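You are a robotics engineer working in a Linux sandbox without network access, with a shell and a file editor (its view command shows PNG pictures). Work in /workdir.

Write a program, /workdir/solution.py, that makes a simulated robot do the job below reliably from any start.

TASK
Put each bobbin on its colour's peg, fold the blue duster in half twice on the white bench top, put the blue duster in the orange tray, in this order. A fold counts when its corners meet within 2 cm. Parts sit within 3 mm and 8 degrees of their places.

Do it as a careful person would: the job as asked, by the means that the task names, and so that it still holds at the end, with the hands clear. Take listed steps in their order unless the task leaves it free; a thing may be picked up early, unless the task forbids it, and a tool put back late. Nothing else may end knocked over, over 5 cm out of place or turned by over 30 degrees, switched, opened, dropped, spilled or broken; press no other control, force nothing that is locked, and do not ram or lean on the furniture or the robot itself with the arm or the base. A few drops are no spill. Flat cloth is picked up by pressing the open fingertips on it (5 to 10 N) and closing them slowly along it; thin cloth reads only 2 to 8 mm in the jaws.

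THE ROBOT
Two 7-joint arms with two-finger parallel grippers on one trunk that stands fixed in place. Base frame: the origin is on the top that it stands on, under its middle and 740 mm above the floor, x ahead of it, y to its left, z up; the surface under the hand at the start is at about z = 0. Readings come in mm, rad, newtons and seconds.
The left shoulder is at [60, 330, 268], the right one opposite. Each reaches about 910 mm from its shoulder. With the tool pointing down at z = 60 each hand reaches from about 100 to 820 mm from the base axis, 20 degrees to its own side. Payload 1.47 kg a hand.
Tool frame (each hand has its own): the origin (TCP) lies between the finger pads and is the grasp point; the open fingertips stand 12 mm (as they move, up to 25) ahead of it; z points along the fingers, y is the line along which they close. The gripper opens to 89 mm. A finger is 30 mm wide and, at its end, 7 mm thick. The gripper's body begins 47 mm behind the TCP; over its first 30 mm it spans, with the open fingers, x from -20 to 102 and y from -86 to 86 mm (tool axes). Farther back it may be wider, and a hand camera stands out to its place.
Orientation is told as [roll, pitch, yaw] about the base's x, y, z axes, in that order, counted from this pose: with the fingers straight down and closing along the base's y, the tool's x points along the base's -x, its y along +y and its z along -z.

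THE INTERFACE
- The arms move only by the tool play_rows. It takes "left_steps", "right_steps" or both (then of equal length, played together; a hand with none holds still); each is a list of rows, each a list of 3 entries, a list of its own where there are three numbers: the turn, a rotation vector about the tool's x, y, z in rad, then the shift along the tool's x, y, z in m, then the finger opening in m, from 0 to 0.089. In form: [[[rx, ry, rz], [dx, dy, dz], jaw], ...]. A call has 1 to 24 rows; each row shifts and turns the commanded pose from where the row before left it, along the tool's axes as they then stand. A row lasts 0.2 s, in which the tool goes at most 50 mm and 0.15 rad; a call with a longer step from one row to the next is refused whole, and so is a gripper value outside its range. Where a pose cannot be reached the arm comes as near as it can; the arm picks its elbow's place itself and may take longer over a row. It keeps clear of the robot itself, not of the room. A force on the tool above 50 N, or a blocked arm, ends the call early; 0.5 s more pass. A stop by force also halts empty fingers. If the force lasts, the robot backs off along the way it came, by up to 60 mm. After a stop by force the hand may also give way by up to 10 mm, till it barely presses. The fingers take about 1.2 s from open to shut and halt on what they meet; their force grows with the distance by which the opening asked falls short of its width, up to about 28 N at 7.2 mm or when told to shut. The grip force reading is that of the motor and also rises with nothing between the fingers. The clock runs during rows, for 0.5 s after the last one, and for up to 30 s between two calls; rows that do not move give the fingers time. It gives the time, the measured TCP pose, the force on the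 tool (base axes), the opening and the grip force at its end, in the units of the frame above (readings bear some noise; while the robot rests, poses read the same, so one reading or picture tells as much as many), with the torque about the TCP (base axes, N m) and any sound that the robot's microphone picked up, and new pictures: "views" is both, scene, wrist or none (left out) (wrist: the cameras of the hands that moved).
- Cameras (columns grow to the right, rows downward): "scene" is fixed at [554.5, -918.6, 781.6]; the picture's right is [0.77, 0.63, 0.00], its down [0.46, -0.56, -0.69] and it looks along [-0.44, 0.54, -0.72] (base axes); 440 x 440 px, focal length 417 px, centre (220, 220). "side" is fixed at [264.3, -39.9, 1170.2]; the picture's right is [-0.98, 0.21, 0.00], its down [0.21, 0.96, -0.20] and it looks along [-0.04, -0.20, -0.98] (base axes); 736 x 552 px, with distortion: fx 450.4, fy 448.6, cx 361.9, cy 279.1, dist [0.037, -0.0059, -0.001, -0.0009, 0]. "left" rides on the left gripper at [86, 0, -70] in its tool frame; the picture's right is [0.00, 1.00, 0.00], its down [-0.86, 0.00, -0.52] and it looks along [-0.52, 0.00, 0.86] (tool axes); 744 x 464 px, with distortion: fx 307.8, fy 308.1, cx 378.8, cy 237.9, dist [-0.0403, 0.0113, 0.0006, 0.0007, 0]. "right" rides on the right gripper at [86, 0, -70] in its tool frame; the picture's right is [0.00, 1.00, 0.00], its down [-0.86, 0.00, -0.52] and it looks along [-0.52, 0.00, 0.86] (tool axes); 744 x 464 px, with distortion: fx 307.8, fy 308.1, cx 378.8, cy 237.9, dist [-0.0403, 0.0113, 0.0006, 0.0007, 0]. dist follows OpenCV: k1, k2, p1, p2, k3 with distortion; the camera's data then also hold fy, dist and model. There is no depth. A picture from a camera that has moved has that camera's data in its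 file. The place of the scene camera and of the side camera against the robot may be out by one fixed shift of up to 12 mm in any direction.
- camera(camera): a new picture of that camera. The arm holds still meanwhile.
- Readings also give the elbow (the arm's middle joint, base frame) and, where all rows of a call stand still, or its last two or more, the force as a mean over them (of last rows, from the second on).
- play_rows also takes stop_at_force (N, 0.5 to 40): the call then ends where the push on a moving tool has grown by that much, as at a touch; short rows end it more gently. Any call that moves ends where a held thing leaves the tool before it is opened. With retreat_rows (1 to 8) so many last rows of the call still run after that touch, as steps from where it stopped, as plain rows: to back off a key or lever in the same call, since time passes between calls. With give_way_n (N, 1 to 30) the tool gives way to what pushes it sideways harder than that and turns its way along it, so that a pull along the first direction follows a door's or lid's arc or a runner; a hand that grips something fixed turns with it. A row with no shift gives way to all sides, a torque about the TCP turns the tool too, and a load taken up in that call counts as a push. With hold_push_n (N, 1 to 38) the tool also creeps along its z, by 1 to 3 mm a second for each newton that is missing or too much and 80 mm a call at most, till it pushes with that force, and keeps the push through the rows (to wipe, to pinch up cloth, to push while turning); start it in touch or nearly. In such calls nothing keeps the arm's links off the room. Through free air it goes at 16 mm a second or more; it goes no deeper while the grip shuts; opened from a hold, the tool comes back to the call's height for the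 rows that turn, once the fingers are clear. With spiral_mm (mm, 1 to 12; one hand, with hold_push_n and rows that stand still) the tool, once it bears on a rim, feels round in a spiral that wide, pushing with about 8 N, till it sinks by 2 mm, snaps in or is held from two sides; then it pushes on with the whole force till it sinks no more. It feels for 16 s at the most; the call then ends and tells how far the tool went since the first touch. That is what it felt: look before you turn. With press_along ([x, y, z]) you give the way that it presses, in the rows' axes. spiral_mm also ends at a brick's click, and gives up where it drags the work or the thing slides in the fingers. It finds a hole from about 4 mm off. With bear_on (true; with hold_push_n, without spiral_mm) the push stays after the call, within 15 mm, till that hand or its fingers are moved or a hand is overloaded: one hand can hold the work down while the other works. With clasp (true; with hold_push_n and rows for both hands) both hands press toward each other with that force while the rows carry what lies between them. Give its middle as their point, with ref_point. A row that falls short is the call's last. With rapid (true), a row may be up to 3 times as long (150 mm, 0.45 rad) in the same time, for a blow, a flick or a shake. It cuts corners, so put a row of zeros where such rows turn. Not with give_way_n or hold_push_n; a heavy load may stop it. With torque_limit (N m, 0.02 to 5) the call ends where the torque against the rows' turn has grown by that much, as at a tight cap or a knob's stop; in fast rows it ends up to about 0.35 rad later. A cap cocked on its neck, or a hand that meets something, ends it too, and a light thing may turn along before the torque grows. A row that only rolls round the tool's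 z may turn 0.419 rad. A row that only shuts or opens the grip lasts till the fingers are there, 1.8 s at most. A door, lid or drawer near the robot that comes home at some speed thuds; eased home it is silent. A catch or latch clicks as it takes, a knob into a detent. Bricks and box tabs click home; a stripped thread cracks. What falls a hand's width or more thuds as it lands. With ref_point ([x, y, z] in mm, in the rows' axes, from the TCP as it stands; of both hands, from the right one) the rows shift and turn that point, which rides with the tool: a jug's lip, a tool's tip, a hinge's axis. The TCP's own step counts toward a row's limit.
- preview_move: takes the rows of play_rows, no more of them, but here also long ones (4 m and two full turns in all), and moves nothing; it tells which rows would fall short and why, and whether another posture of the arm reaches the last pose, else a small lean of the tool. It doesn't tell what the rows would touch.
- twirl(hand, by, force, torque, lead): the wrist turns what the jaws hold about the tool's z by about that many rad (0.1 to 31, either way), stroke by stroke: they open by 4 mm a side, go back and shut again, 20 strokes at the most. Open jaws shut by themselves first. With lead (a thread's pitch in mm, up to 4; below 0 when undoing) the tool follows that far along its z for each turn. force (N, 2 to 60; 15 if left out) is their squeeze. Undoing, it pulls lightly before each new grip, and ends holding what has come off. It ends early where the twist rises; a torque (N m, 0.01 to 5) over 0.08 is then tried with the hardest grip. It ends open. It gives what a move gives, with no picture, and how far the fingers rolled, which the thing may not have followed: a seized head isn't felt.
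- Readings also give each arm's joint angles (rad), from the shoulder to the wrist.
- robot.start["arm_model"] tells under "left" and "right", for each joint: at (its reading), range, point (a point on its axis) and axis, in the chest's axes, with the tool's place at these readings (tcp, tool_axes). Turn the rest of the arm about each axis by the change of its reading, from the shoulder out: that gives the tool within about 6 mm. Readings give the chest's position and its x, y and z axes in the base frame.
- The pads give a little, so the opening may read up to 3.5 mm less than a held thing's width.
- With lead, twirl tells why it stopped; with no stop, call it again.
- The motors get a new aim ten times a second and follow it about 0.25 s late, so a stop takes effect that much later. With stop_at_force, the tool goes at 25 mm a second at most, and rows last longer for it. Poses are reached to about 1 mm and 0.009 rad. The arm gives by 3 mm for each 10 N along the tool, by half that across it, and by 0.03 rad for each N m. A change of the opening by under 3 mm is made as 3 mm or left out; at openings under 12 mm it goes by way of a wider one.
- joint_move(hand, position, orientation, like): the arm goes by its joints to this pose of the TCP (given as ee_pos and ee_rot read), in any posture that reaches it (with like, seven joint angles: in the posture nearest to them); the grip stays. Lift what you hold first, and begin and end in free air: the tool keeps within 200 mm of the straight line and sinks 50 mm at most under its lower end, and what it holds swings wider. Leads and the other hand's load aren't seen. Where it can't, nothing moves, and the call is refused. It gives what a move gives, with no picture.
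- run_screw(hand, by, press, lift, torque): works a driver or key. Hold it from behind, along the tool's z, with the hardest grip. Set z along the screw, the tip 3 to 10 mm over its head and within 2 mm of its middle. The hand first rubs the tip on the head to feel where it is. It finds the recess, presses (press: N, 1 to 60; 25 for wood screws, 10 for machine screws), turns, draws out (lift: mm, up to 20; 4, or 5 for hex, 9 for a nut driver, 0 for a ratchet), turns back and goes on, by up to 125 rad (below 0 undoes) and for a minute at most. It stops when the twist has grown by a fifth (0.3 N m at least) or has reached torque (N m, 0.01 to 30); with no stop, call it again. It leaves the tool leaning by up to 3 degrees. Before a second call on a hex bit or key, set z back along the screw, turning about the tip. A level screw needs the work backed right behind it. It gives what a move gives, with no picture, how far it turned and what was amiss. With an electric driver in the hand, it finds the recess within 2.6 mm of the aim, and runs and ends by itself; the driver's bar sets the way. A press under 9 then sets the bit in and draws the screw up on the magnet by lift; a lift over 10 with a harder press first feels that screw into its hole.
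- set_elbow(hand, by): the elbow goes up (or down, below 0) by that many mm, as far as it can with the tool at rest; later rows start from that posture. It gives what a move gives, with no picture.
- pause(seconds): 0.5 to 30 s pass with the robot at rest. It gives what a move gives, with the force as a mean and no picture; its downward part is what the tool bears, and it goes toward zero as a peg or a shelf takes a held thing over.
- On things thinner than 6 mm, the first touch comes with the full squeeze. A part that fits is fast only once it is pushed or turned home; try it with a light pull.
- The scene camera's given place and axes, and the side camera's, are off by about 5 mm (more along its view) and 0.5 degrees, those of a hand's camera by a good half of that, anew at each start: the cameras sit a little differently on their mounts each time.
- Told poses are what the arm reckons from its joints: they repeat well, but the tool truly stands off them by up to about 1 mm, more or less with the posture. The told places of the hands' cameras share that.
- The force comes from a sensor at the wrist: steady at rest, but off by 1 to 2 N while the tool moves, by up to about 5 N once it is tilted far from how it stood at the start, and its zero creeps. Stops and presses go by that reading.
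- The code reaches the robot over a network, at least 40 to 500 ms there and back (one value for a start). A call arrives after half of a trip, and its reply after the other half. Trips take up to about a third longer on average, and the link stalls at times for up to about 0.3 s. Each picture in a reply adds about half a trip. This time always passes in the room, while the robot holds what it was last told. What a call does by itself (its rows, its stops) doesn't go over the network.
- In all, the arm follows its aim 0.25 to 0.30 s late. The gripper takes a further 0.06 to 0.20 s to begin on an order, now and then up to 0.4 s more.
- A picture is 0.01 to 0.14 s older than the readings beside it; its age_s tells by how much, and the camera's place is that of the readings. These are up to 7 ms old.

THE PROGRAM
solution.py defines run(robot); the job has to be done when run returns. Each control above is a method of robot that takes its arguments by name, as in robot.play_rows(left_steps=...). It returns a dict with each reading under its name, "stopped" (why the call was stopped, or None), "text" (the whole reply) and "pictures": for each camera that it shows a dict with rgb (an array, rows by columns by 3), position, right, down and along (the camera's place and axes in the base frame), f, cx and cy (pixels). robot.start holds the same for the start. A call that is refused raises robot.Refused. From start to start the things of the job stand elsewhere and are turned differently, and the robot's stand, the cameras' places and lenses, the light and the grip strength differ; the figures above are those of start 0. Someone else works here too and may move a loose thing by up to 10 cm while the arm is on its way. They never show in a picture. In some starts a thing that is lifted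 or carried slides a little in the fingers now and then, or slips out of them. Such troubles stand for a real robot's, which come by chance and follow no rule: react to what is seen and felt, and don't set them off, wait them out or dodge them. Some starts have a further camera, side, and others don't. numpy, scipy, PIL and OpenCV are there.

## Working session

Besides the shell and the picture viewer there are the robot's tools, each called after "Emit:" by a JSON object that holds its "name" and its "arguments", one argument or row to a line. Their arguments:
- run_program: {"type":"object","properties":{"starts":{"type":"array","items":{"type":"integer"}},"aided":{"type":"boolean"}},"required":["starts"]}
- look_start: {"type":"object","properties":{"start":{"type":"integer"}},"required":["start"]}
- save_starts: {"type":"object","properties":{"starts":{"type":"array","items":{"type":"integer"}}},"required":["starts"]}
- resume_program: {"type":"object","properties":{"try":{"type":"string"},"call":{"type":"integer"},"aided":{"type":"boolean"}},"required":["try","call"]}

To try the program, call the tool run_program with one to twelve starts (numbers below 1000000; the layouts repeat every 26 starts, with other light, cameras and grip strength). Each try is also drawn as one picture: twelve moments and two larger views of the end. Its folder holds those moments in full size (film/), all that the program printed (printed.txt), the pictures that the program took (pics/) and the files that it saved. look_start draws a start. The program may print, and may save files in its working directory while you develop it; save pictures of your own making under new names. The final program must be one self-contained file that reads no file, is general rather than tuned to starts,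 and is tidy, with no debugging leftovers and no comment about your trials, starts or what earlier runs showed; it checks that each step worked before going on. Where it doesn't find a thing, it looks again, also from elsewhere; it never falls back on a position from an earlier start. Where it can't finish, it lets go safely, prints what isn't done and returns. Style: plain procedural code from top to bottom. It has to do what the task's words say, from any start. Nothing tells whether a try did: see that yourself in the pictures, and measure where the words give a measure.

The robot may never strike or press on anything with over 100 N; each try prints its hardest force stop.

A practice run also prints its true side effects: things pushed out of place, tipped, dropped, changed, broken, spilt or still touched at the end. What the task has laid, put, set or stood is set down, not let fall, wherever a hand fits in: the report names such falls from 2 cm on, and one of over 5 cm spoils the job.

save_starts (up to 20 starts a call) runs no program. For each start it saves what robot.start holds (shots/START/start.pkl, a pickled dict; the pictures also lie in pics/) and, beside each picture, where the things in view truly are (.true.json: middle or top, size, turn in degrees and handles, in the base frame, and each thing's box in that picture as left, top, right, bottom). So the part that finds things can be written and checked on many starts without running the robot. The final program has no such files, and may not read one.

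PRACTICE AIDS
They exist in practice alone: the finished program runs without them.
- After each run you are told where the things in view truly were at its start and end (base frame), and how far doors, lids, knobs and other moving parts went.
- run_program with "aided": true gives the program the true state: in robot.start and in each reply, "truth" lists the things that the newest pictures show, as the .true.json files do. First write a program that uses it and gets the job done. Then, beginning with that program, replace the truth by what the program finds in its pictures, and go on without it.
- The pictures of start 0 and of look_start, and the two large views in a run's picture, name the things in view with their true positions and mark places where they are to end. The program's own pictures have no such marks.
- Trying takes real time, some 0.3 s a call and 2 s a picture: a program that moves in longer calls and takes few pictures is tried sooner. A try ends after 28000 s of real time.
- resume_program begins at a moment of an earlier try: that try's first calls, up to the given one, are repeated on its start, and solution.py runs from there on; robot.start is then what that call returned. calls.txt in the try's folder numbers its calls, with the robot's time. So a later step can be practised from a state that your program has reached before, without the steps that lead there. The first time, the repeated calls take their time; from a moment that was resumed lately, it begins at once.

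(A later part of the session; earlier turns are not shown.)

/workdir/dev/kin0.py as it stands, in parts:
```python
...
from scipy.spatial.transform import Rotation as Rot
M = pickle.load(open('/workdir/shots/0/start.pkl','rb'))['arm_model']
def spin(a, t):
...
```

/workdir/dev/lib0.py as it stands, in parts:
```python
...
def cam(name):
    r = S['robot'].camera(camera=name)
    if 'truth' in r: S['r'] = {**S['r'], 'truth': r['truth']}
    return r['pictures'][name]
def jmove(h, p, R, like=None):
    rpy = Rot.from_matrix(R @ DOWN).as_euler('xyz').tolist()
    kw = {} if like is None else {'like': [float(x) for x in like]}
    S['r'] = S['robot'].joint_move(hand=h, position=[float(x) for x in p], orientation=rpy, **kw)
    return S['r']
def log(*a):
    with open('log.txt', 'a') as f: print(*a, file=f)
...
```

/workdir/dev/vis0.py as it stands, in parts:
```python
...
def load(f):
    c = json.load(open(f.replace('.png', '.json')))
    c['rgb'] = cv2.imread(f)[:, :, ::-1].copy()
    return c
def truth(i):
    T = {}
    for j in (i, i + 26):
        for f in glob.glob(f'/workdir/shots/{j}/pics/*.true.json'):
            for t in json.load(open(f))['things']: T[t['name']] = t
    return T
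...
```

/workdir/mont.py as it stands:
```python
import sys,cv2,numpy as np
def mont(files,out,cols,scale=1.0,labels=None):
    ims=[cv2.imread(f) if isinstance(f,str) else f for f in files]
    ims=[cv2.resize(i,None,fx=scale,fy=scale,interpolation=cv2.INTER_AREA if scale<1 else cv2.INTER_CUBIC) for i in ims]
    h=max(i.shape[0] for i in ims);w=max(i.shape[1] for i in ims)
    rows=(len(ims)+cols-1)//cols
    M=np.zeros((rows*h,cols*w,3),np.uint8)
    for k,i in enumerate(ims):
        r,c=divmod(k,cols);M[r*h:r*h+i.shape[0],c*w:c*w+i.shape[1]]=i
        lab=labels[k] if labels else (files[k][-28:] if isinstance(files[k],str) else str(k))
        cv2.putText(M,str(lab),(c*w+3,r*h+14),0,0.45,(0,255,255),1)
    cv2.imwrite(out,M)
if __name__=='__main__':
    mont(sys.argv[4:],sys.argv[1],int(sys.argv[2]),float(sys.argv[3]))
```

View /workdir/v/a.png

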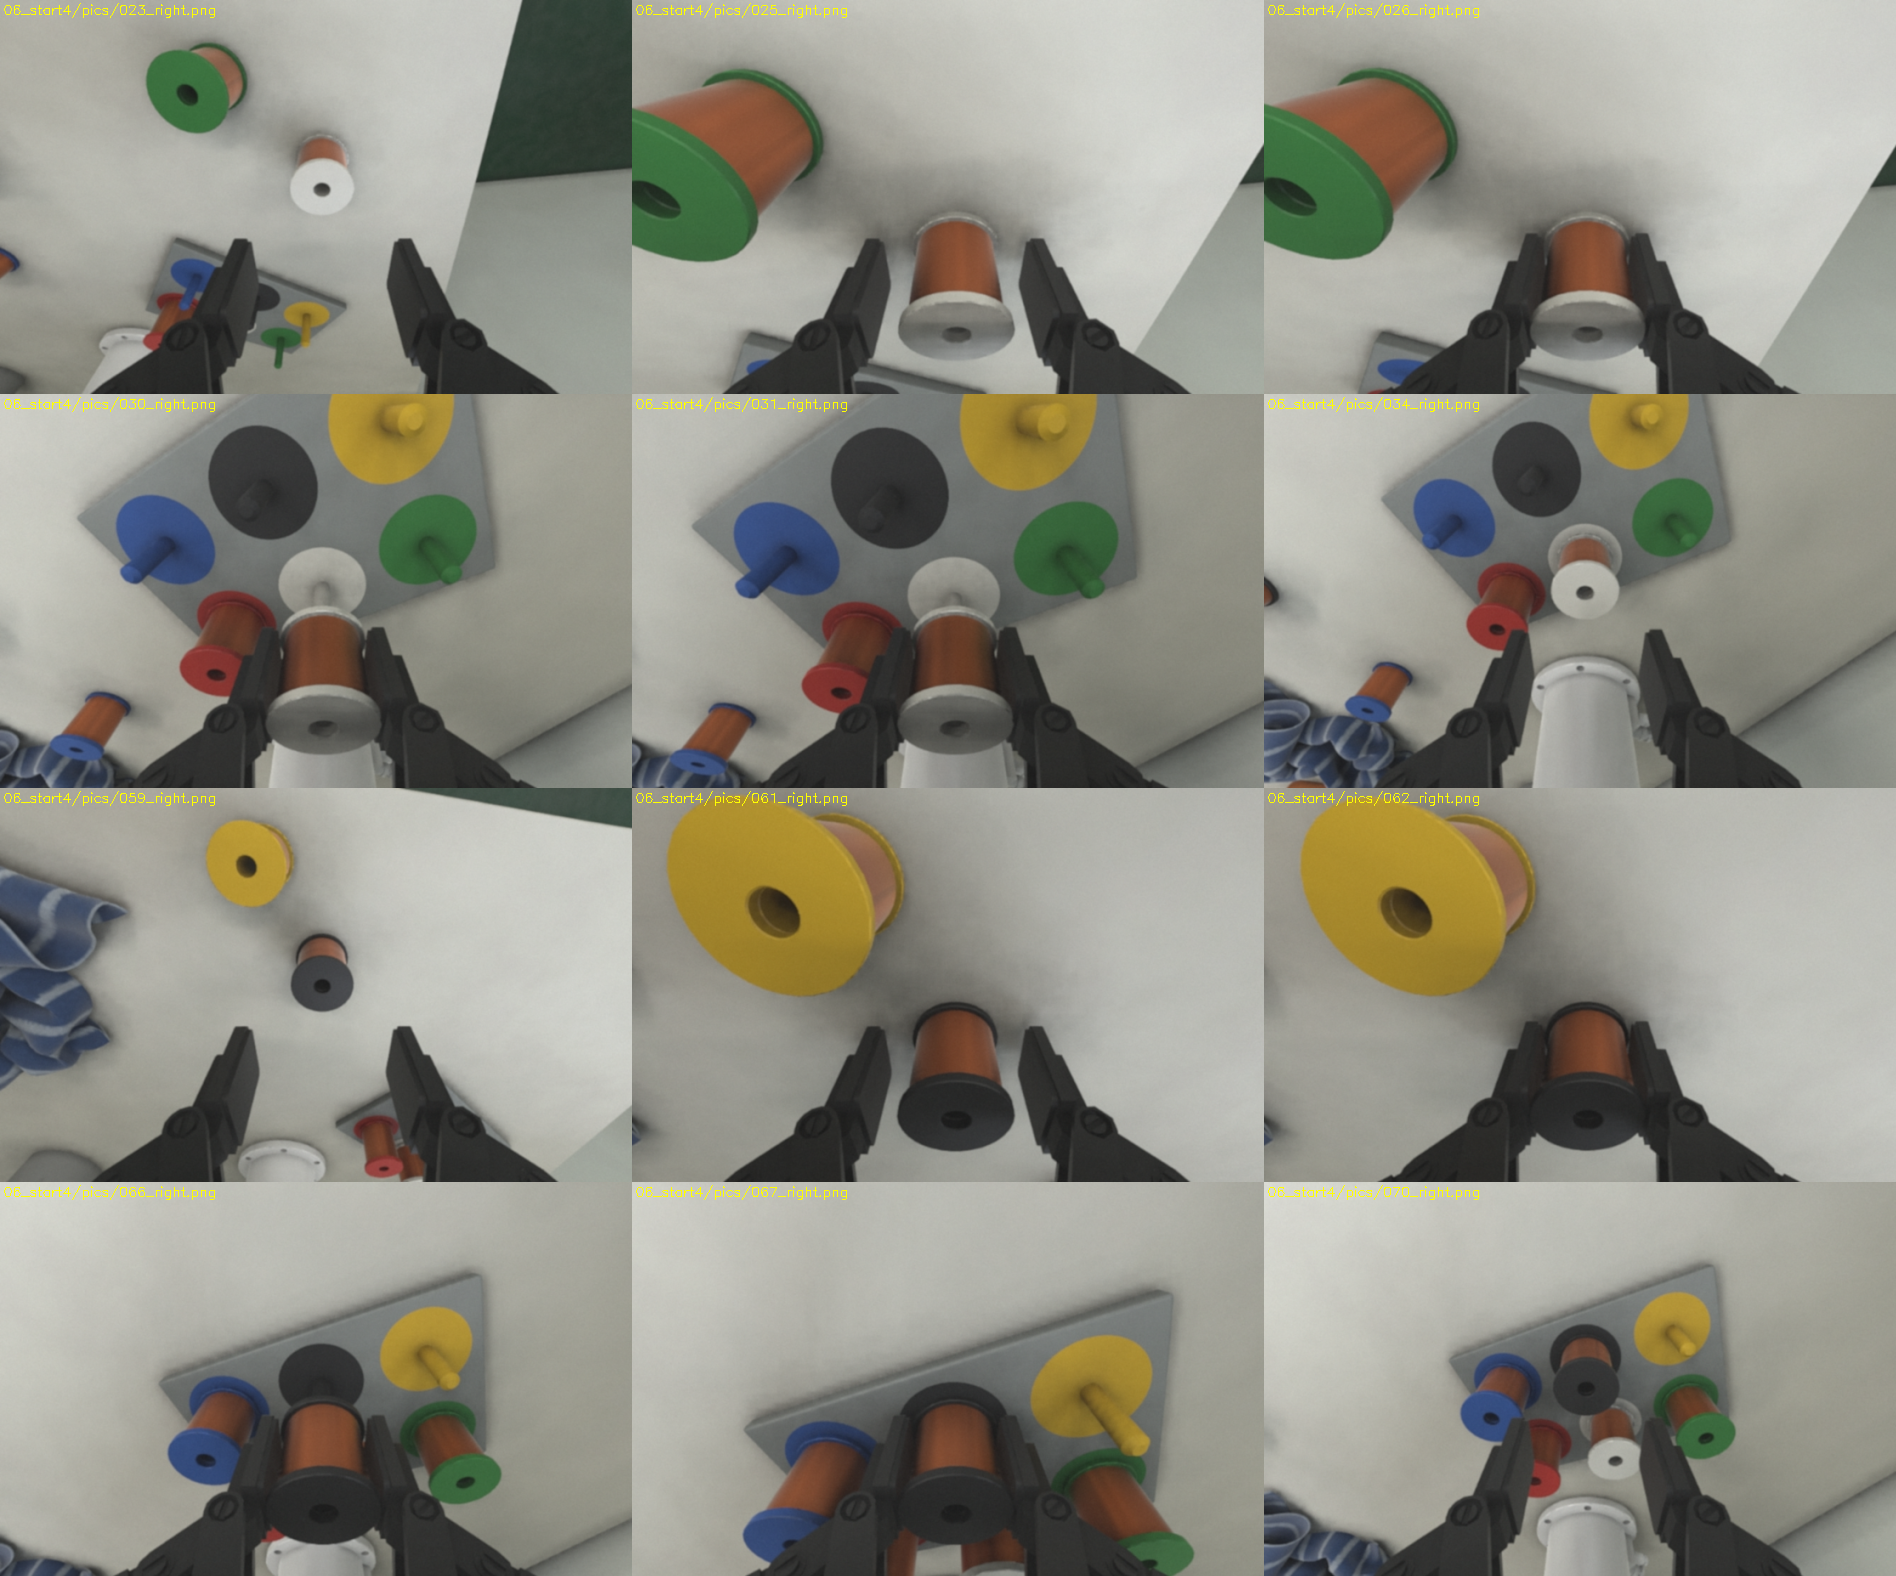

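```bash
cd /workdir; mkdir -p src; cat > src/00_head.py <<'E'
"""Bobbins onto their pegs, then the duster is spread, folded twice and laid in the tray.

Lengths are in mm and angles in degrees, in the base frame, unless a name says otherwise.
"""
import itertools

import cv2
import numpy as np
from scipy import ndimage
from scipy.optimize import least_squares, linear_sum_assignment
from scipy.spatial.transform import Rotation

HANDS = ("left", "right")
DOWN = np.diag([-1.0, 1.0, -1.0])
UP = np.array([0.0, 0.0, 1.0])
OPEN = 89.0

COLOURS = ("red", "yellow", "green", "blue", "white", "black")
BOBBIN_RADIUS, BOBBIN_HEIGHT, BORE_RADIUS = 20.5, 46.0, 5.0
PLATE_TOP, PEG_TOP, DISC_RADIUS = 10.0, 48.0, 28.0
PEG_GRID = np.array([(u, v) for v in (-34.0, 34.0) for u in (-68.0, 0.0, 68.0)])
PLATE_HALF = np.array([104.0, 70.0])
BENCH_DEPTH = 680.0
TRAY_HALF, TRAY_FLOOR, TRAY_RIM = 136.0, 4.0, 28.0

now = {}


class GiveUp(Exception):
    """A step cannot be finished."""


# ---------------------------------------------------------------- geometry

def vec(*values):
    return np.array(values, float)


def at(xy, z):
    return vec(xy[0], xy[1], z)


def norm(v):
    return float(np.linalg.norm(v))


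def unit(v):
    return v / max(norm(v), 1e-9)


def heading(v):
    return float(np.degrees(np.arctan2(v[1], v[0])))


def toward(angle):
    return vec(np.cos(np.radians(angle)), np.sin(np.radians(angle)))


def across(v):
    return vec(-v[1], v[0])


def wrap(angle):
    return (angle + 180.0) % 360.0 - 180.0


def plane_turn(angle):
    return np.array([toward(angle), toward(angle + 90.0)]).T


def pointing(yaw, pitch=0.0, roll=0.0):
    """Tool axes; with a positive pitch the fingers lean toward the camera's side and lift it."""
    return Rotation.from_euler("xyz", [roll, pitch, yaw], degrees=True).as_matrix() @ DOWN


def turn_between(a, b):
    return Rotation.from_matrix(a.T @ b).as_rotvec()

E
cat > src/10_arm.py <<'E'

# ---------------------------------------------------------------- arm model

def spin(axis, angle):
    k = np.array([[0, -axis[2], axis[1]], [axis[2], 0, -axis[0]], [-axis[1], axis[0], 0]])
    return np.eye(3) + np.sin(angle) * k + (1 - np.cos(angle)) * (k @ k)


def read_arm_model(start):
    for hand in HANDS:
        told = start["arm_model"][hand]
        axes = np.array(told["axis"], float)
        now[hand + " arm"] = {
            "at": np.array(told["at"]), "range": np.array(told["range"]), "point": np.array(told["point"]),
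            "axis": axes / np.linalg.norm(axes, axis=1, keepdims=True), "tcp": np.array(told["tcp"]),
            "tool": np.array(told["tool_axes"]).T, "chest": np.array(start["chest position"], float)}


def foot(hand):
    """Where the arm stands on the bench."""
    return now[hand + " arm"]["point"][0][:2]


def forward(hand, joints):
    """Tool place, tool axes, and each joint's point and axis."""
    arm = now[hand + " arm"]
    turn, shift, points, axes = np.eye(3), arm["chest"], [], []
    for axis, point, change in zip(arm["axis"], arm["point"], joints - arm["at"]):
        points.append(turn @ point + shift)
        axes.append(turn @ axis)
        step = spin(axis, change)
        shift = shift + turn @ (point - step @ point)
        turn = turn @ step
    return turn @ arm["tcp"] + shift, turn @ arm["tool"], np.array(points), np.array(axes)


def inverse(hand, place, axes, seed, free=(0, 1, 3, 4, 5, 6)):
    """Joint angles for a pose, moving only the free joints from the seed; None if out of reach."""
    joints, free = np.array(seed, float), list(free)
    limits = now[hand + " arm"]["range"]
    for _ in range(25):
        tcp, tool, points, joint_axes = forward(hand, joints)
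        sine = np.cross(tool.T, axes.T).sum(axis=0) / 2
        twist = sine if np.trace(tool.T @ axes) > 2 else tool @ turn_between(tool, axes)
        error = np.concatenate([(place - tcp) / 300, twist])
        if norm(error) < 1e-3:
            joints = (joints + np.pi) % (2 * np.pi) - np.pi
            inside = np.all(joints > limits[:, 0] + 0.07) and np.all(joints < limits[:, 1] - 0.07)
            return joints if inside else None
        jacobian = np.vstack([np.cross(joint_axes, tcp - points).T / 300, joint_axes.T])[:, free]
        step = jacobian.T @ np.linalg.solve(jacobian @ jacobian.T + 1e-3 * np.eye(6), error)
        joints[free] += step * min(1.0, 0.5 / np.abs(step).max())
    return None


HAND_BALLS = np.array([(0, 0, -115, 45), (0, 35, -70, 32), (0, -35, -70, 32), (86, 0, -82, 27), (50, 0, -115, 22),
                       (0, 42, -35, 20), (0, -42, -35, 20), (0, 22, 5, 17), (0, -22, 5, 17)], float)


def arm_balls(hand, joints):
    """Balls (x, y, z, radius) round the arm; the last ones, from the wrist on, make up the hand."""
    tcp, tool, points, axes = forward(hand, joints)
    shoulder, upper, elbow, wrist, flange = points[[0, 2, 3, 4, 6]]
    links = [((shoulder + upper) / 2, 65), (upper, 58), (elbow + 55 * axes[3], 65), (elbow - 55 * axes[3], 65),
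             (0.7 * elbow + 0.3 * wrist, 62), (0.35 * elbow + 0.65 * wrist, 62),
             (wrist, 62), (flange - 90 * tool[:, 2], 50), (flange - 20 * tool[:, 2], 46)]
    links = np.array([(*centre, radius) for centre, radius in links])
    return np.vstack([links, np.column_stack([HAND_BALLS[:, :3] @ tool.T + tcp, HAND_BALLS[:, 3]])])


TRUNK_BALLS = np.array([(0, 0, 30, 52), (35, 0, 105, 36), (-20, 0, 105, 36), (-75, 0, 115, 38), (-140, 0, 960, 110)]
                       + [(-(z - 100) / 6, 0, z, 22) for z in range(130, 900, 30)], float)


def gap_between(a, b):
    return float((np.linalg.norm(a[:, None, :3] - b[None, :, :3], axis=2) - a[:, None, 3] - b[None, :, 3]).min())


def clearance(hand, joints, other=None):
    """Least distance from the arm to the wall, the trunk, its own column and the other arm."""
    balls = arm_balls(hand, joints)
    column = np.array([(*foot(hand), z, 50) for z in (20, 60, 100, 140, 180)] + [(*foot(hand), 260, 72)])
    gaps = [(balls[:, 0] - balls[:, 3]).min() - (now["front"] - BENCH_DEPTH) - 5,
            gap_between(balls, TRUNK_BALLS), gap_between(balls[6:], column), (balls[:12, 2] - balls[:12, 3]).min()]
    if other is not None:
        gaps.append(gap_between(balls, other))
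    return min(gaps)


def other_hand(hand):
    return HANDS[hand == "left"]


def other_balls(hand):
    return arm_balls(other_hand(hand), joints_of(other_hand(hand)))


def posture(hand, place, axes, other=None, margin=8.0, swivels=(0.0, 0.45, -0.45, 0.9, -0.9)):
    """A clear elbow-up posture for a pose, or None."""
    sense = now[hand + " arm"]["axis"][0][2]
    azimuth = heading((place - 200 * axes[:, 2])[:2] - foot(hand))
    for swivel in swivels:
        seed = vec(sense * np.radians(azimuth) - swivel, -0.2, swivel, 2.2, 0.0, 1.1, 0.0)
        seed[6] = np.radians(wrap(sense * (azimuth + 180 - heading(-across(axes[:2, 1])))))
        joints = inverse(hand, place, axes, seed)
        if joints is not None and clearance(hand, joints, other) > margin:
            return joints
    return None


# ---------------------------------------------------------------- moving

def place_of(hand):
    return np.array(now["reading"][hand + "_ee_pos"], float)


def axes_of(hand):
    return Rotation.from_euler("xyz", now["reading"][hand + "_ee_rot"]).as_matrix() @ DOWN


def joints_of(hand):
    return np.array(now["reading"][hand + "_joint angles"], float)


def gap_of(hand):
    return now["reading"][hand + "_finger_gap"]


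def rows_along(hand, way, counts):
    """Rows through the way's (place, axes, opening) marks; None keeps a value."""
    place, axes, jaw, rows = place_of(hand), axes_of(hand), now[hand + " jaw"], []
    for (next_place, next_axes, next_jaw), count in zip(way, counts):
        shift = np.zeros(3) if next_place is None else (next_place - place) / count
        turn = np.zeros(3) if next_axes is None else turn_between(axes, next_axes) / count
        for opening in np.linspace(jaw, jaw if next_jaw is None else next_jaw, count + 1)[1:]:
            rows.append([turn.tolist(), (axes.T @ shift / 1000).tolist(), float(opening) / 1000])
            place, axes, jaw = place + shift, axes @ Rotation.from_rotvec(turn).as_matrix(), opening
    return rows


def row_counts(ways, step, least):
    counts = np.full(len(next(iter(ways.values()))), least)
    for hand, way in ways.items():
        place, axes = place_of(hand), axes_of(hand)
        for i, (next_place, next_axes, _) in enumerate(way):
            next_place, next_axes = place if next_place is None else next_place, axes if next_axes is None else next_axes
            counts[i] = np.ceil(max(counts[i], norm(next_place - place) / step, norm(turn_between(axes, next_axes)) / 0.14))
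            place, axes = next_place, next_axes
    return counts


def move(ways, step=45.0, least=1, **options):
    """Plays the hands' ways together. Returns why it was stopped, or None."""
    counts = row_counts(ways, step, least)
    rows = {hand: rows_along(hand, way, counts) for hand, way in ways.items()}
    for first in range(0, counts.sum(), 24):
        steps = {hand + "_steps": rows[hand][first:first + 24] for hand in rows}
        now["reading"] = now["robot"].play_rows(**steps, **options)
        for hand in rows:
            now[hand + " jaw"] = steps[hand + "_steps"][-1][2] * 1000
        if now["reading"]["stopped"]:
            break
    return now["reading"]["stopped"]


def go(hand, place=None, axes=None, jaw=None, **options):
    return move({hand: [(place, axes, jaw)]}, **options)


def reachable(hand, way):
    """Asks the robot whether the way can be played from where the hand is."""
    rows = rows_along(hand, way, [max(1, 20 // len(way))] * len(way))
    return "short" not in now["robot"].preview_move(**{hand + "_steps": rows})["text"]


def sweep_is_clear(hand, first, last, lowest):
    other = other_balls(hand)
    least = min(5.0, clearance(hand, first, other) - 2)
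    for joints in np.linspace(first, last, int(np.abs(last - first).max() / 0.12) + 3)[1:-1]:
        if clearance(hand, joints, other) < least or forward(hand, joints)[0][2] < lowest:
            return False
    return True


def travel(hand, place, axes, goal=None, lowest=None):
    """Takes the hand through free air to a pose, by its joints. Returns whether it got there."""
    other = other_balls(hand)
    goal = posture(hand, place, axes, other) if goal is None else goal
    if goal is None:
        return False
    first = joints_of(hand)
    lowest = min(place[2], place_of(hand)[2]) - 8 if lowest is None else lowest
    ends = []
    for joints in (first, goal):
        tcp, tool = forward(hand, joints)[:2]
        radial = tcp[:2] - foot(hand)
        detours = [at(foot(hand) + unit(radial) * reach, max(tcp[2], lowest) + rise) + vec(ahead, 0, 0)
                   for reach, rise, ahead in ((norm(radial), 70, 0), (360, 90, 0), (norm(radial), 70, 130), (330, 200, 100))]
        ends.append([q for q in (posture(hand, p, tool, other) for p in detours) if q is not None])
    routes = [[]] + [[q] for q in ends[0] + ends[1]] + [list(pair) for pair in itertools.product(*ends)]
    for route in routes:
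        stations = [first] + route + [goal]
        if all(sweep_is_clear(hand, a, b, lowest) for a, b in zip(stations, stations[1:])):
            if all(sweep(hand, a, b) for a, b in zip(stations, stations[1:])):
                return go(hand, place, axes) is None if norm(place_of(hand) - place) > 4 else True
            if norm(joints_of(hand) - first) > 0.05:
                return False
    return False


def sweep(hand, first, last):
    pieces = int(np.ceil(max(np.abs(last - first)[:6].max() / 1.1, 1e-3)))
    for joints in np.linspace(first, last, pieces + 1)[1:]:
        tcp, tool = forward(hand, joints)[:2]
        try:
            now["reading"] = now["robot"].joint_move(
                hand=hand, position=tcp.tolist(), like=joints.tolist(),
                orientation=Rotation.from_matrix(tool @ DOWN).as_euler("xyz").tolist())
        except now["robot"].Refused as refusal:
            trace("refused", hand, tcp, refusal)
            return False
        if now["reading"]["stopped"]:
            trace("sweep stopped", now["reading"]["stopped"])
            return False
    return True

E
cat > src/20_see.py <<'E'

# ---------------------------------------------------------------- pictures

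def corrected(picture, correction):
    """The picture with its camera shifted and turned, in the camera's own axes."""
    frame = np.array([picture["right"], picture["down"], picture["along"]], float).T
    return {"rgb": picture["rgb"], "told": picture, "place": np.array(picture["position"], float) + frame @ correction[:3],
            "frame": frame @ Rotation.from_rotvec(correction[3:], degrees=True).as_matrix(),
            "matrix": np.array([[picture["f"], 0, picture["cx"]], [0, picture.get("fy", picture["f"]), picture["cy"]], [0, 0, 1.0]]),
            "dist": np.array(picture.get("dist", [0.0] * 5), float)}


def look(hand):
    view = corrected(now["robot"].camera(camera=hand)["pictures"][hand], now[hand + " camera"])
    view["free"] = free_of_fingers(view, hand)
    return view


def free_of_fingers(view, hand):
    """Mask of the part of a hand camera's picture that its own fingers do not hide."""
    mask = np.full(view["rgb"].shape[:2], 255, np.uint8)
    half = gap_of(hand) / 2
    for side in (-1, 1):
        for outline in (((half - 3, 28), (half + 12, 28), (half + 19, 5), (half + 22, -22), (half - 3, -22)),
                        ((half + 19, -8), (half + 62, -40), (half + 62, -50), (half - 3, -50), (half - 3, -20))):
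            corners = np.array([(x, side * y, z) for x in (-18, 18) for y, z in outline])
            pixels = np.column_stack(project(view, corners @ axes_of(hand).T + place_of(hand)))
            cv2.fillConvexPoly(mask, cv2.convexHull(pixels[pixels[:, 0] > -9000].astype(np.int32)), 0)
    mask[-22:] = 0
    return mask


def project(view, points):
    local = (np.asarray(points, float) - view["place"]) @ view["frame"]
    depth = np.maximum(local[..., 2], 1e-3)
    x, y = local[..., 0] / depth, local[..., 1] / depth
    square = np.minimum(x * x + y * y, 9.0)
    k1, k2, p1, p2, k3 = view["dist"]
    radial = 1 + square * (k1 + square * (k2 + square * k3))
    u = view["matrix"][0, 0] * (x * radial + 2 * p1 * x * y + p2 * (square + 2 * x * x)) + view["matrix"][0, 2]
    v = view["matrix"][1, 1] * (y * radial + p1 * (square + 2 * y * y) + 2 * p2 * x * y) + view["matrix"][1, 2]
    return np.where(square < 9, u, -9999.0), np.where(square < 9, v, -9999.0)


def rays(view, pixels):
    flat = cv2.undistortPoints(np.asarray(pixels, float).reshape(-1, 1, 2), view["matrix"], view["dist"]).reshape(-1, 2)
    return np.column_stack([flat, np.ones(len(flat))]) @ view["frame"].T


def on_level(view, pixels, z):
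    """Where the pixels' rays meet the level z."""
    lines = rays(view, pixels)
    return (view["place"] + lines * ((z - view["place"][2]) / lines[:, 2:]))[:, :2]


def sample(view, xy, z, image=None):
    """Colours at a two-dimensional array of points on the level z, and which of them are in sight."""
    u, v = (c.astype(np.float32) for c in project(view, np.dstack([xy, np.full(xy.shape[:2], float(z))])))
    colours = cv2.remap(np.ascontiguousarray(view["rgb"] if image is None else image), u, v, cv2.INTER_LINEAR)
    return colours.astype(np.float32), cv2.remap(view["free"], u, v, cv2.INTER_LINEAR) == 255


def grid(low, high, cell):
    return np.dstack(np.meshgrid(np.arange(low[0], high[0], cell), np.arange(low[1], high[1], cell), indexing="ij"))


def bench_white(view):
    """The colour that the bench has in this picture."""
    if "white" not in view:
        colours, seen = sample(view, grid((-150, -900), (now["front"] - 20, 700), 12.0), 0)
        colours = colours[seen & (colours.min(axis=2) > 0.75 * colours.max(axis=2)) & (colours.max(axis=2) > 70)]
        view["white"] = np.median(colours, axis=0) if len(colours) > 20 else vec(150, 150, 150)
    return view["white"]


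def balanced(view, colours):
    """Colours against the bench's, which becomes (1, 1, 1)."""
    return colours / bench_white(view).astype(np.float32)


def colour_fit(shades, colour):
    """How well balanced shades fit a named colour, from 0 to 1."""
    red, green, blue = np.moveaxis(np.log(np.maximum(shades, 0.02)), -1, 0)
    warm, cool, light = red - green, blue - green, (red + green + blue) / 3
    centre, spread = {"red": ((0.95, 0.0), 0.33), "yellow": ((0.2, -1.1), 0.35), "green": ((-0.65, -0.55), 0.28),
                      "blue": ((-0.42, 0.62), 0.25), "copper": ((0.55, -0.42), 0.2),
                      "white": ((0.0, 0.0), 0.12), "black": ((0.0, 0.06), 0.2)}[colour]
    fit = np.exp(-0.5 * (((warm - centre[0]) ** 2 + (cool - centre[1]) ** 2) / spread ** 2) ** 2)
    if colour == "white":
        fit = fit * np.clip((light + 0.25) / 0.2, 0, 1)
    if colour == "black":
        fit = fit * np.clip((-0.45 - light) / 0.25, 0, 1)
    return fit


def ring_mean(image, inner, outer, cell):
    reach = int(outer / cell) + 1
    distance = cell * np.hypot(*np.mgrid[-reach:reach + 1, -reach:reach + 1])
    kernel = ((distance >= inner) & (distance <= outer)).astype(np.float32)
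    return cv2.filter2D(image.astype(np.float32), -1, kernel / kernel.sum(), borderType=cv2.BORDER_CONSTANT)


def rim_points(view, centre, radius, z, reach, spokes=48):
    """Points of sharpest change of colour near a circle, with the strength of that change."""
    step = reach / 12
    radii = radius + step * np.arange(-16, 17)
    spokes = np.array([toward(a) for a in np.arange(spokes) * 360.0 / spokes])
    colours, seen = sample(view, centre + spokes[:, None] * radii[None, :, None], z)
    change = np.linalg.norm(ndimage.gaussian_filter1d(balanced(view, colours), 1.5, axis=1, order=1), axis=2)
    rows, best = np.arange(len(spokes)), change[:, 4:-4].argmax(axis=1) + 4
    before, peak, after = change[rows, best - 1], change[rows, best], change[rows, best + 1]
    offset = np.clip(0.5 * (after - before) / np.maximum(2 * peak - before - after, 1e-6), -0.5, 0.5)
    good = seen.all(axis=1) & (peak >= before) & (peak >= after) & (peak * 12 > 0.06)
    return (centre + spokes * (radii[best] + step * offset)[:, None])[good]


def fit_circle(view, centre, radius, z, reaches):
    """Centre of a circle of known size near a guess, and the share of its rim that was found."""
    share = 0.0
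    for reach in reaches:
        points = rim_points(view, centre, radius, z, reach)
        if len(points) < 10:
            return centre, 0.0
        fit = least_squares(lambda c: np.linalg.norm(points - c, axis=1) - radius, centre, loss="cauchy", f_scale=reach / 5)
        centre, share = fit.x, np.sum(np.abs(fit.fun) < 1.3) / 48
    return centre, share


# ---------------------------------------------------------------- bobbins and holder in pictures

def see_bobbin(view, colour, low, high, top=BOBBIN_HEIGHT, cell=1.5):
    """The middle of the best upright bobbin of a colour within a box, and its score; None if there is none."""
    xy = grid(np.asarray(low) - 25, np.asarray(high) + 25, cell)
    colours, seen = sample(view, xy, top)
    shades = balanced(view, cv2.GaussianBlur(colours, (0, 0), 1.0 / cell))
    light = np.log(shades.mean(axis=2) + 0.03)
    flange = ring_mean(light, 8, 16, cell)
    evenness = np.sqrt(np.maximum(ring_mean(light * light, 8, 16, cell) - flange ** 2, 0))
    bore = flange - ring_mean(light, 0, 3.2, cell)
    score = ring_mean(colour_fit(shades, colour) * seen, 7, 17, cell) ** 2 * np.clip(bore - 1.5 * evenness, 0, 0.5)
    for hand in HANDS:
        score[np.linalg.norm(xy - foot(hand), axis=2) < 80] = 0
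    for _ in range(3):
        best = np.unravel_index(score.argmax(), score.shape)
        if score[best] < 0.04:
            break
        centre, bore_share = fit_circle(view, xy[best], BORE_RADIUS, top, (3.0, 2.0))
        centre, share = fit_circle(view, centre, BOBBIN_RADIUS, top, (2.5, 1.5))
        if share + bore_share > 1.0 and share > 0.3 and norm(centre - xy[best]) < 4:
            return centre, float(score[best]) * (share + bore_share)
        score[np.linalg.norm(xy - xy[best], axis=2) < 15] = 0
    return None


def peg_places(pose):
    return pose[:2] + PEG_GRID @ plane_turn(pose[2]).T


def search_holder(view, low, high, colours=None, cell=3.0):
    """Rough pose (x, y, turn) of the holder within a box, its pegs' colours and a score up to 1."""
    xy = grid(np.asarray(low) - 110, np.asarray(high) + 110, cell)
    shades, seen = sample(view, xy, PLATE_TOP)
    shades = balanced(view, shades)
    discs = {}
    for colour in COLOURS:
        fit = colour_fit(shades, colour) * seen
        discs[colour] = np.maximum(ring_mean(fit, 0, 26, cell) - 0.8 * ring_mean(fit, 30, 38, cell), 0)
    any_disc = np.max(list(discs.values()), axis=0)
    maps = [any_disc] * 6 if colours is None else [discs[colour] for colour in colours]
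    edge, best = int(80 / cell), (-1.0, None, None)
    rows, columns = np.array(any_disc.shape) - edge
    for turn in np.arange(0.0, 180.0 if colours is None else 360.0, 3.0):
        offsets = np.rint(peg_places(vec(0, 0, turn)) / cell).astype(int)
        total = sum(m[edge + i:rows + i, edge + j:columns + j] for m, (i, j) in zip(maps, offsets))
        if total.max() > best[0]:
            index = np.array(np.unravel_index(total.argmax(), total.shape)) + edge
            best = (float(total.max()), vec(*xy[tuple(index)], turn), index + offsets)
    table = np.array([[discs[colour][tuple(cell_index)] for colour in COLOURS] for cell_index in best[2]])
    if colours is None:
        colours = [COLOURS[k] for k in linear_sum_assignment(-table)[1]]
    return best[1], colours, float(np.mean([table[i, COLOURS.index(colour)] for i, colour in enumerate(colours)]))


def disc_rims(view, pose, reach):
    rims = [rim_points(view, peg, DISC_RADIUS, PLATE_TOP, reach, 60) for peg in peg_places(pose)]
    return np.vstack(rims), np.repeat(np.arange(6), [len(rim) for rim in rims])


def fit_holder(view, pose, reaches=(5.0, 3.0, 1.5)):
    """The holder's pose from the rims of its colour discs, and how many rim points agree with it."""
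    count = 0
    for reach in reaches:
        points, owners = disc_rims(view, pose, reach)
        if len(points) < 20:
            return pose, 0
        fit = least_squares(lambda p: np.linalg.norm(points - peg_places(p)[owners], axis=1) - DISC_RADIUS,
                            pose, loss="cauchy", f_scale=reach / 5)
        pose, count = fit.x, int(np.sum(np.abs(fit.fun) < 0.7))
    return pose, count


def calibrate(views, poses):
    """The hand camera's seat on its mount, from views of the holder from several sides."""
    seen = []
    for view, pose in zip(views, poses):
        points, owners = disc_rims(view, pose, 3.0)
        pixels = np.column_stack(project(view, np.column_stack([points, np.full(len(points), PLATE_TOP)])))
        seen.append((view["told"], pixels, owners))

    def misfit(guess):
        parts = [guess[:3] / 3.0 * 0.5, guess[3:6] / 0.3 * 0.5]
        for told, pixels, owners in seen:
            points = on_level(corrected(told, guess[:6]), pixels, PLATE_TOP)
            parts.append(np.linalg.norm(points - peg_places(guess[6:])[owners], axis=1) - DISC_RADIUS)
        return np.concatenate(parts)

    guess = np.concatenate([np.zeros(6), poses[0]])
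    for scale in (3.0, 0.5):
        fit = least_squares(misfit, guess, loss="soft_l1", f_scale=scale)
        guess = fit.x
    return guess[:6], guess[6:], float(np.median(np.abs(fit.fun)))

E
cat > dev/off.py <<'E'
import sys, glob, json, pickle, os
src=''.join(open(f).read() for f in sorted(glob.glob('/workdir/src/*.py')))
def trace(*a): print(*a)
exec(src)
np.set_printoptions(precision=2,suppress=True,linewidth=200)
read_arm_model(pickle.load(open('/workdir/shots/0/start.pkl','rb')))
now['front']=500.0
def truth(i):
    T = {}
    for j in (i%26, i%26 + 26):
        for f in glob.glob(f'/workdir/shots/{j}/pics/*.true.json'):
            for t in json.load(open(f))['things']: T[t['name']] = t
    return T
def loadview(f, gap=89, corr=np.zeros(6)):
    c = json.load(open(f.replace('.png', '.json')))
    c['rgb'] = cv2.imread(f)[:, :, ::-1].copy()
    v = corrected(c, corr)
    if 'scene' in f or 'side' in f:
        v['free']=np.full(c['rgb'].shape[:2],255,np.uint8); return v
    cam=np.array([[0,1,0],[-0.8554,0,-0.518],[-0.518,0,0.8554]]).T
    R=v['frame']@cam.T; p=v['place']-R@[86,0,-70]
    now['reading']={'right_ee_pos':p,'right_ee_rot':Rotation.from_matrix(R@DOWN).as_euler('xyz'),'right_finger_gap':gap}
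    v['free']=free_of_fingers(v,'right'); v['tcp']=p; v['tool']=R
    return v
sys.path.insert(0,'/workdir')
from mont import mont
E
cat > dev/t1.py <<'E'
exec(open('/workdir/dev/off.py').read())
import time
ims=[]
for i in range(40):
    T=truth(i); v=loadview(f'shots/{i}/pics/000_right.png')
    now['front']=T.get('white bench top',{'top':[110]})['top'][0]+340
    t0=time.time(); out=[]
    for c in COLOURS:
        r=see_bobbin(v,c,(-100,-900),(520,100))
        tr=np.array(T[c+' wire bobbin']['centre'][:2])
        u,w=project(v,at(tr,46)); vis=0<u<744 and 0<w<464 and v['free'][int(w),int(u)]
        out.append(('-' if not vis else 'MISS') if r is None else f'{norm(r[0]-tr):.1f}/{r[1]:.2f}')
    pose,cols,sc=search_holder(v,(-100,-800),(400,0))
    pose,n=fit_holder(v,pose)
    H=T['bobbin holder']
    print(i,out,'| holder',(pose[:2]-H['centre'][:2]).round(1),round((pose[2]-H['yaw']+90)%180-90,1),round(sc,2),n,''.join(c[0] if c!='black' else 'k' for c in cols),round(time.time()-t0,1))
for f,g in (('runs/006_start4/pics/023_right.png',62),('runs/006_start4/pics/030_right.png',41),('runs/006_start3/pics/007_right.png',89),('runs/006_start3/pics/018_right.png',0)):
    v=loadview(f,g); im=v['rgb'][:,:,::-1].copy(); im[v['free']==0]+=np.uint8([0,0,60]); ims.append(im)
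mont(ims,'v/a.png',2,0.8)
E
python3 dev/t1.py
```

```text
0 ['-', '1.9/0.65', '2.2/0.68', '-', '-', '-'] | holder [ 1.1 -0.2] 0.1 0.9 278 rwgbky 0.7
1 ['231.5/0.17', '2.6/0.66', '3.5/0.80', '422.5/0.11', '1.1/0.98', '-'] | holder [ 1.6 -2.3] 0.7 0.93 342 rwgbky 0.6
2 ['-', '-', '3.7/0.47', '2.1/0.48', '-', '1.8/0.92'] | holder [-1.7 -2.8] 0.7 0.9 347 rwgbky 0.6
3 ['-', '6.4/0.60', '-', '8.0/0.70', '333.6/0.22', '-'] | holder [-1.4  1.7] -0.1 0.86 244 rwgbky 0.6
4 ['-', '445.0/0.27', '3.9/0.35', '6.5/0.78', '3.7/0.80', '-'] | holder [ 2.1 -2.8] -0.5 0.9 237 ykbgwr 0.6
5 ['2.4/0.69', '2.9/0.30', '-', '4.9/0.33', '-', '-'] | holder [ 1.4 -1.8] -0.4 0.88 337 ykbgwr 0.6
6 ['6.4/0.92', '-', '4.8/0.56', '3.9/0.43', '4.1/0.95', '5.8/0.78'] | holder [-2.6 -0.3] 0.7 0.92 325 ykbgwr 0.5
7 ['-', '7.1/0.49', '-', '6.4/0.57', '4.5/0.41', '-'] | holder [1.7 0.9] 0.2 0.9 223 ykbgwr 0.6
8 ['0.2/0.87', '0.2/0.45', '1.1/0.64', '-', '-', '0.6/0.94'] | holder [-0.7  2. ] -0.3 0.9 283 rwgbky 0.5
9 ['5.4/0.85', '-', '3.7/0.77', '6.9/0.69', '4.5/0.80', '3.1/0.85'] | holder [-0.7 -0.6] -0.5 0.92 312 rwgbky 0.5
10 ['5.8/0.95', '-', '7.1/0.73', '-', '368.5/0.28', '-'] | holder [-2.4 -0.9] -0.0 0.88 299 rwgbky 0.5
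11 ['-', '5.2/0.35', '-', '5.4/0.73', '-', '5.3/0.91'] | holder [-3.3  2.8] 0.2 0.71 252 ykbgwr 0.6
12 ['4.5/0.95', '5.5/0.31', '5.1/0.39', '4.6/0.64', '-', '5.0/0.79'] | holder [-2.5  4.2] -0.1 0.93 304 rwgbky 0.6
13 ['8.5/0.55', '8.2/0.67', '-', '-', '-', '6.2/0.93'] | holder [3.1 5. ] 0.3 0.88 324 rwgbky 0.6
14 ['-', '-', '4.0/0.40', '5.3/0.43', '-', '-'] | holder [2.7 0.9] 0.5 0.77 262 ykbgwr 0.6
15 ['1.0/0.89', '1.0/0.96', '1.2/0.85', '-', '0.4/0.87', '-'] | holder [ 307.5 -263.6] -86.0 0.19 21 gykbrw 0.6
16 ['1.4/0.81', '-', '4.6/0.67', '2.4/0.45', '-', '-'] | holder [ 3.7 -2. ] -0.5 0.91 237 rwgbky 0.6
17 ['163.9/0.25', '-', '169.6/0.27', '8.2/0.26', '8.6/0.79', '322.6/0.17'] | holder [-2.3 -2.3] -0.3 0.78 148 rwgbky 0.6
18 ['-', '-', '7.1/0.82', '6.8/0.56', '-', '8.0/0.67'] | holder [2.7 1.9] 0.3 0.88 238 rwgbky 0.6
19 ['-', '2.2/0.68', '2.4/0.62', '-', '2.0/0.91', '3.3/0.82'] | holder [-0.2  0.1] 0.1 0.89 313 ykbgwr 0.6
20 ['-', '7.4/0.47', '-', '-', '-', '7.8/0.86'] | holder [-3.8 -1.7] 0.2 0.91 242 rwgbky 0.7
21 ['2.8/0.83', '-', '1.8/0.69', '2.3/0.52', '-', '1.9/0.24'] | holder [-3.5  1.1] -0.2 0.86 278 rwgbky 0.6
22 ['-', '3.9/0.15', '0.9/0.87', '4.1/0.48', '-', '2.8/0.73'] | holder [ 0.8 -0.6] 0.4 0.88 303 ykbgwr 0.7
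23 ['3.3/0.53', '3.9/0.15', '3.7/0.26', '-', '1.9/1.00', '-'] | holder [-1.3 -1.6] 0.5 0.89 290 rwgbky 0.7
24 ['6.0/0.99', '4.1/0.93', '-', '3.6/0.93', '3.2/1.00', '4.3/0.96'] | holder [ 239.7 -154.9] 83.2 0.3 37 rywgbk 0.6
25 ['-', '2.6/0.43', '-', '2.5/0.64', '2.0/0.95', '-'] | holder [ 0.3 -0.6] -0.6 0.84 276 ykbgwr 0.6
26 ['-', '5.4/0.62', '5.4/0.67', '434.5/0.23', '291.7/0.22', '235.7/0.08'] | holder [-2.6 -4.3] -0.1 0.92 331 rwgbky 0.6
27 ['-', '1.6/0.86', '2.2/0.77', '3.4/0.74', '-', '3.2/0.98'] | holder [301.9  89.5] -69.0 0.29 49 ykrbgw 0.6
28 ['-', '432.3/0.24', '0.5/0.44', '2.0/0.72', '-', '2.4/0.92'] | holder [ 0.3 -0.5] 0.5 0.92 337 rwgbky 0.7
29 ['-', '3.9/0.63', '-', '4.9/0.72', '-', '-'] | holder [-2.7  0.7] -0.2 0.9 331 rwgbky 0.7
30 ['-', '-', '0.7/0.29', '1.8/0.79', '0.9/0.87', '-'] | holder [1.6 0.5] -0.3 0.86 293 ykbgwr 0.6
31 ['183.0/0.22', '9.6/0.37', '-', '15.0/0.41', '-', '-'] | holder [-1.9 -7.1] -0.3 0.84 184 ykbgwr 0.7
32 ['13.7/0.83', '-', '382.0/0.21', '8.3/0.25', '9.3/0.99', '13.0/0.77'] | holder [-3.8 -2.5] 0.6 0.87 167 ykbgwr 0.6
33 ['-', '3.2/0.72', '-', '2.0/0.76', '1.3/0.38', '-'] | holder [-2.6  1.8] 0.1 0.91 323 ykbgwr 0.7
34 ['2.3/0.83', '3.2/0.57', '2.5/0.74', '-', '-', '2.0/0.87'] | holder [ 0.1 -2.9] -0.0 0.91 319 rwgbky 0.6
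35 ['0.5/0.93', '-', '3.6/0.80', '2.5/0.76', '0.5/0.83', '1.8/0.82'] | holder [-1.8  1.4] -0.1 0.95 293 rwgbky 0.6
36 ['4.9/0.93', '332.8/0.20', '4.7/0.83', '4.1/0.49', '-', '-'] | holder [-2.8 -1.6] -0.0 0.89 324 rwgbky 0.7
37 ['-', '8.9/0.37', '-', '5.0/0.68', '-', '5.9/0.85'] | holder [-62.2  35.3] -0.4 0.42 130 gwrybk 0.6
38 ['7.8/0.60', '10.3/0.40', '11.2/0.21', '4.9/0.46', '-', '16.4/0.71'] | holder [-0.2  4.5] 0.2 0.9 132 rwgbky 0.6
39 ['5.5/0.66', '2.5/0.80', '-', '-', '-', '1.9/0.92'] | holder [-0.4 -0.4] 0.0 0.89 285 rwgbky 0.6
```

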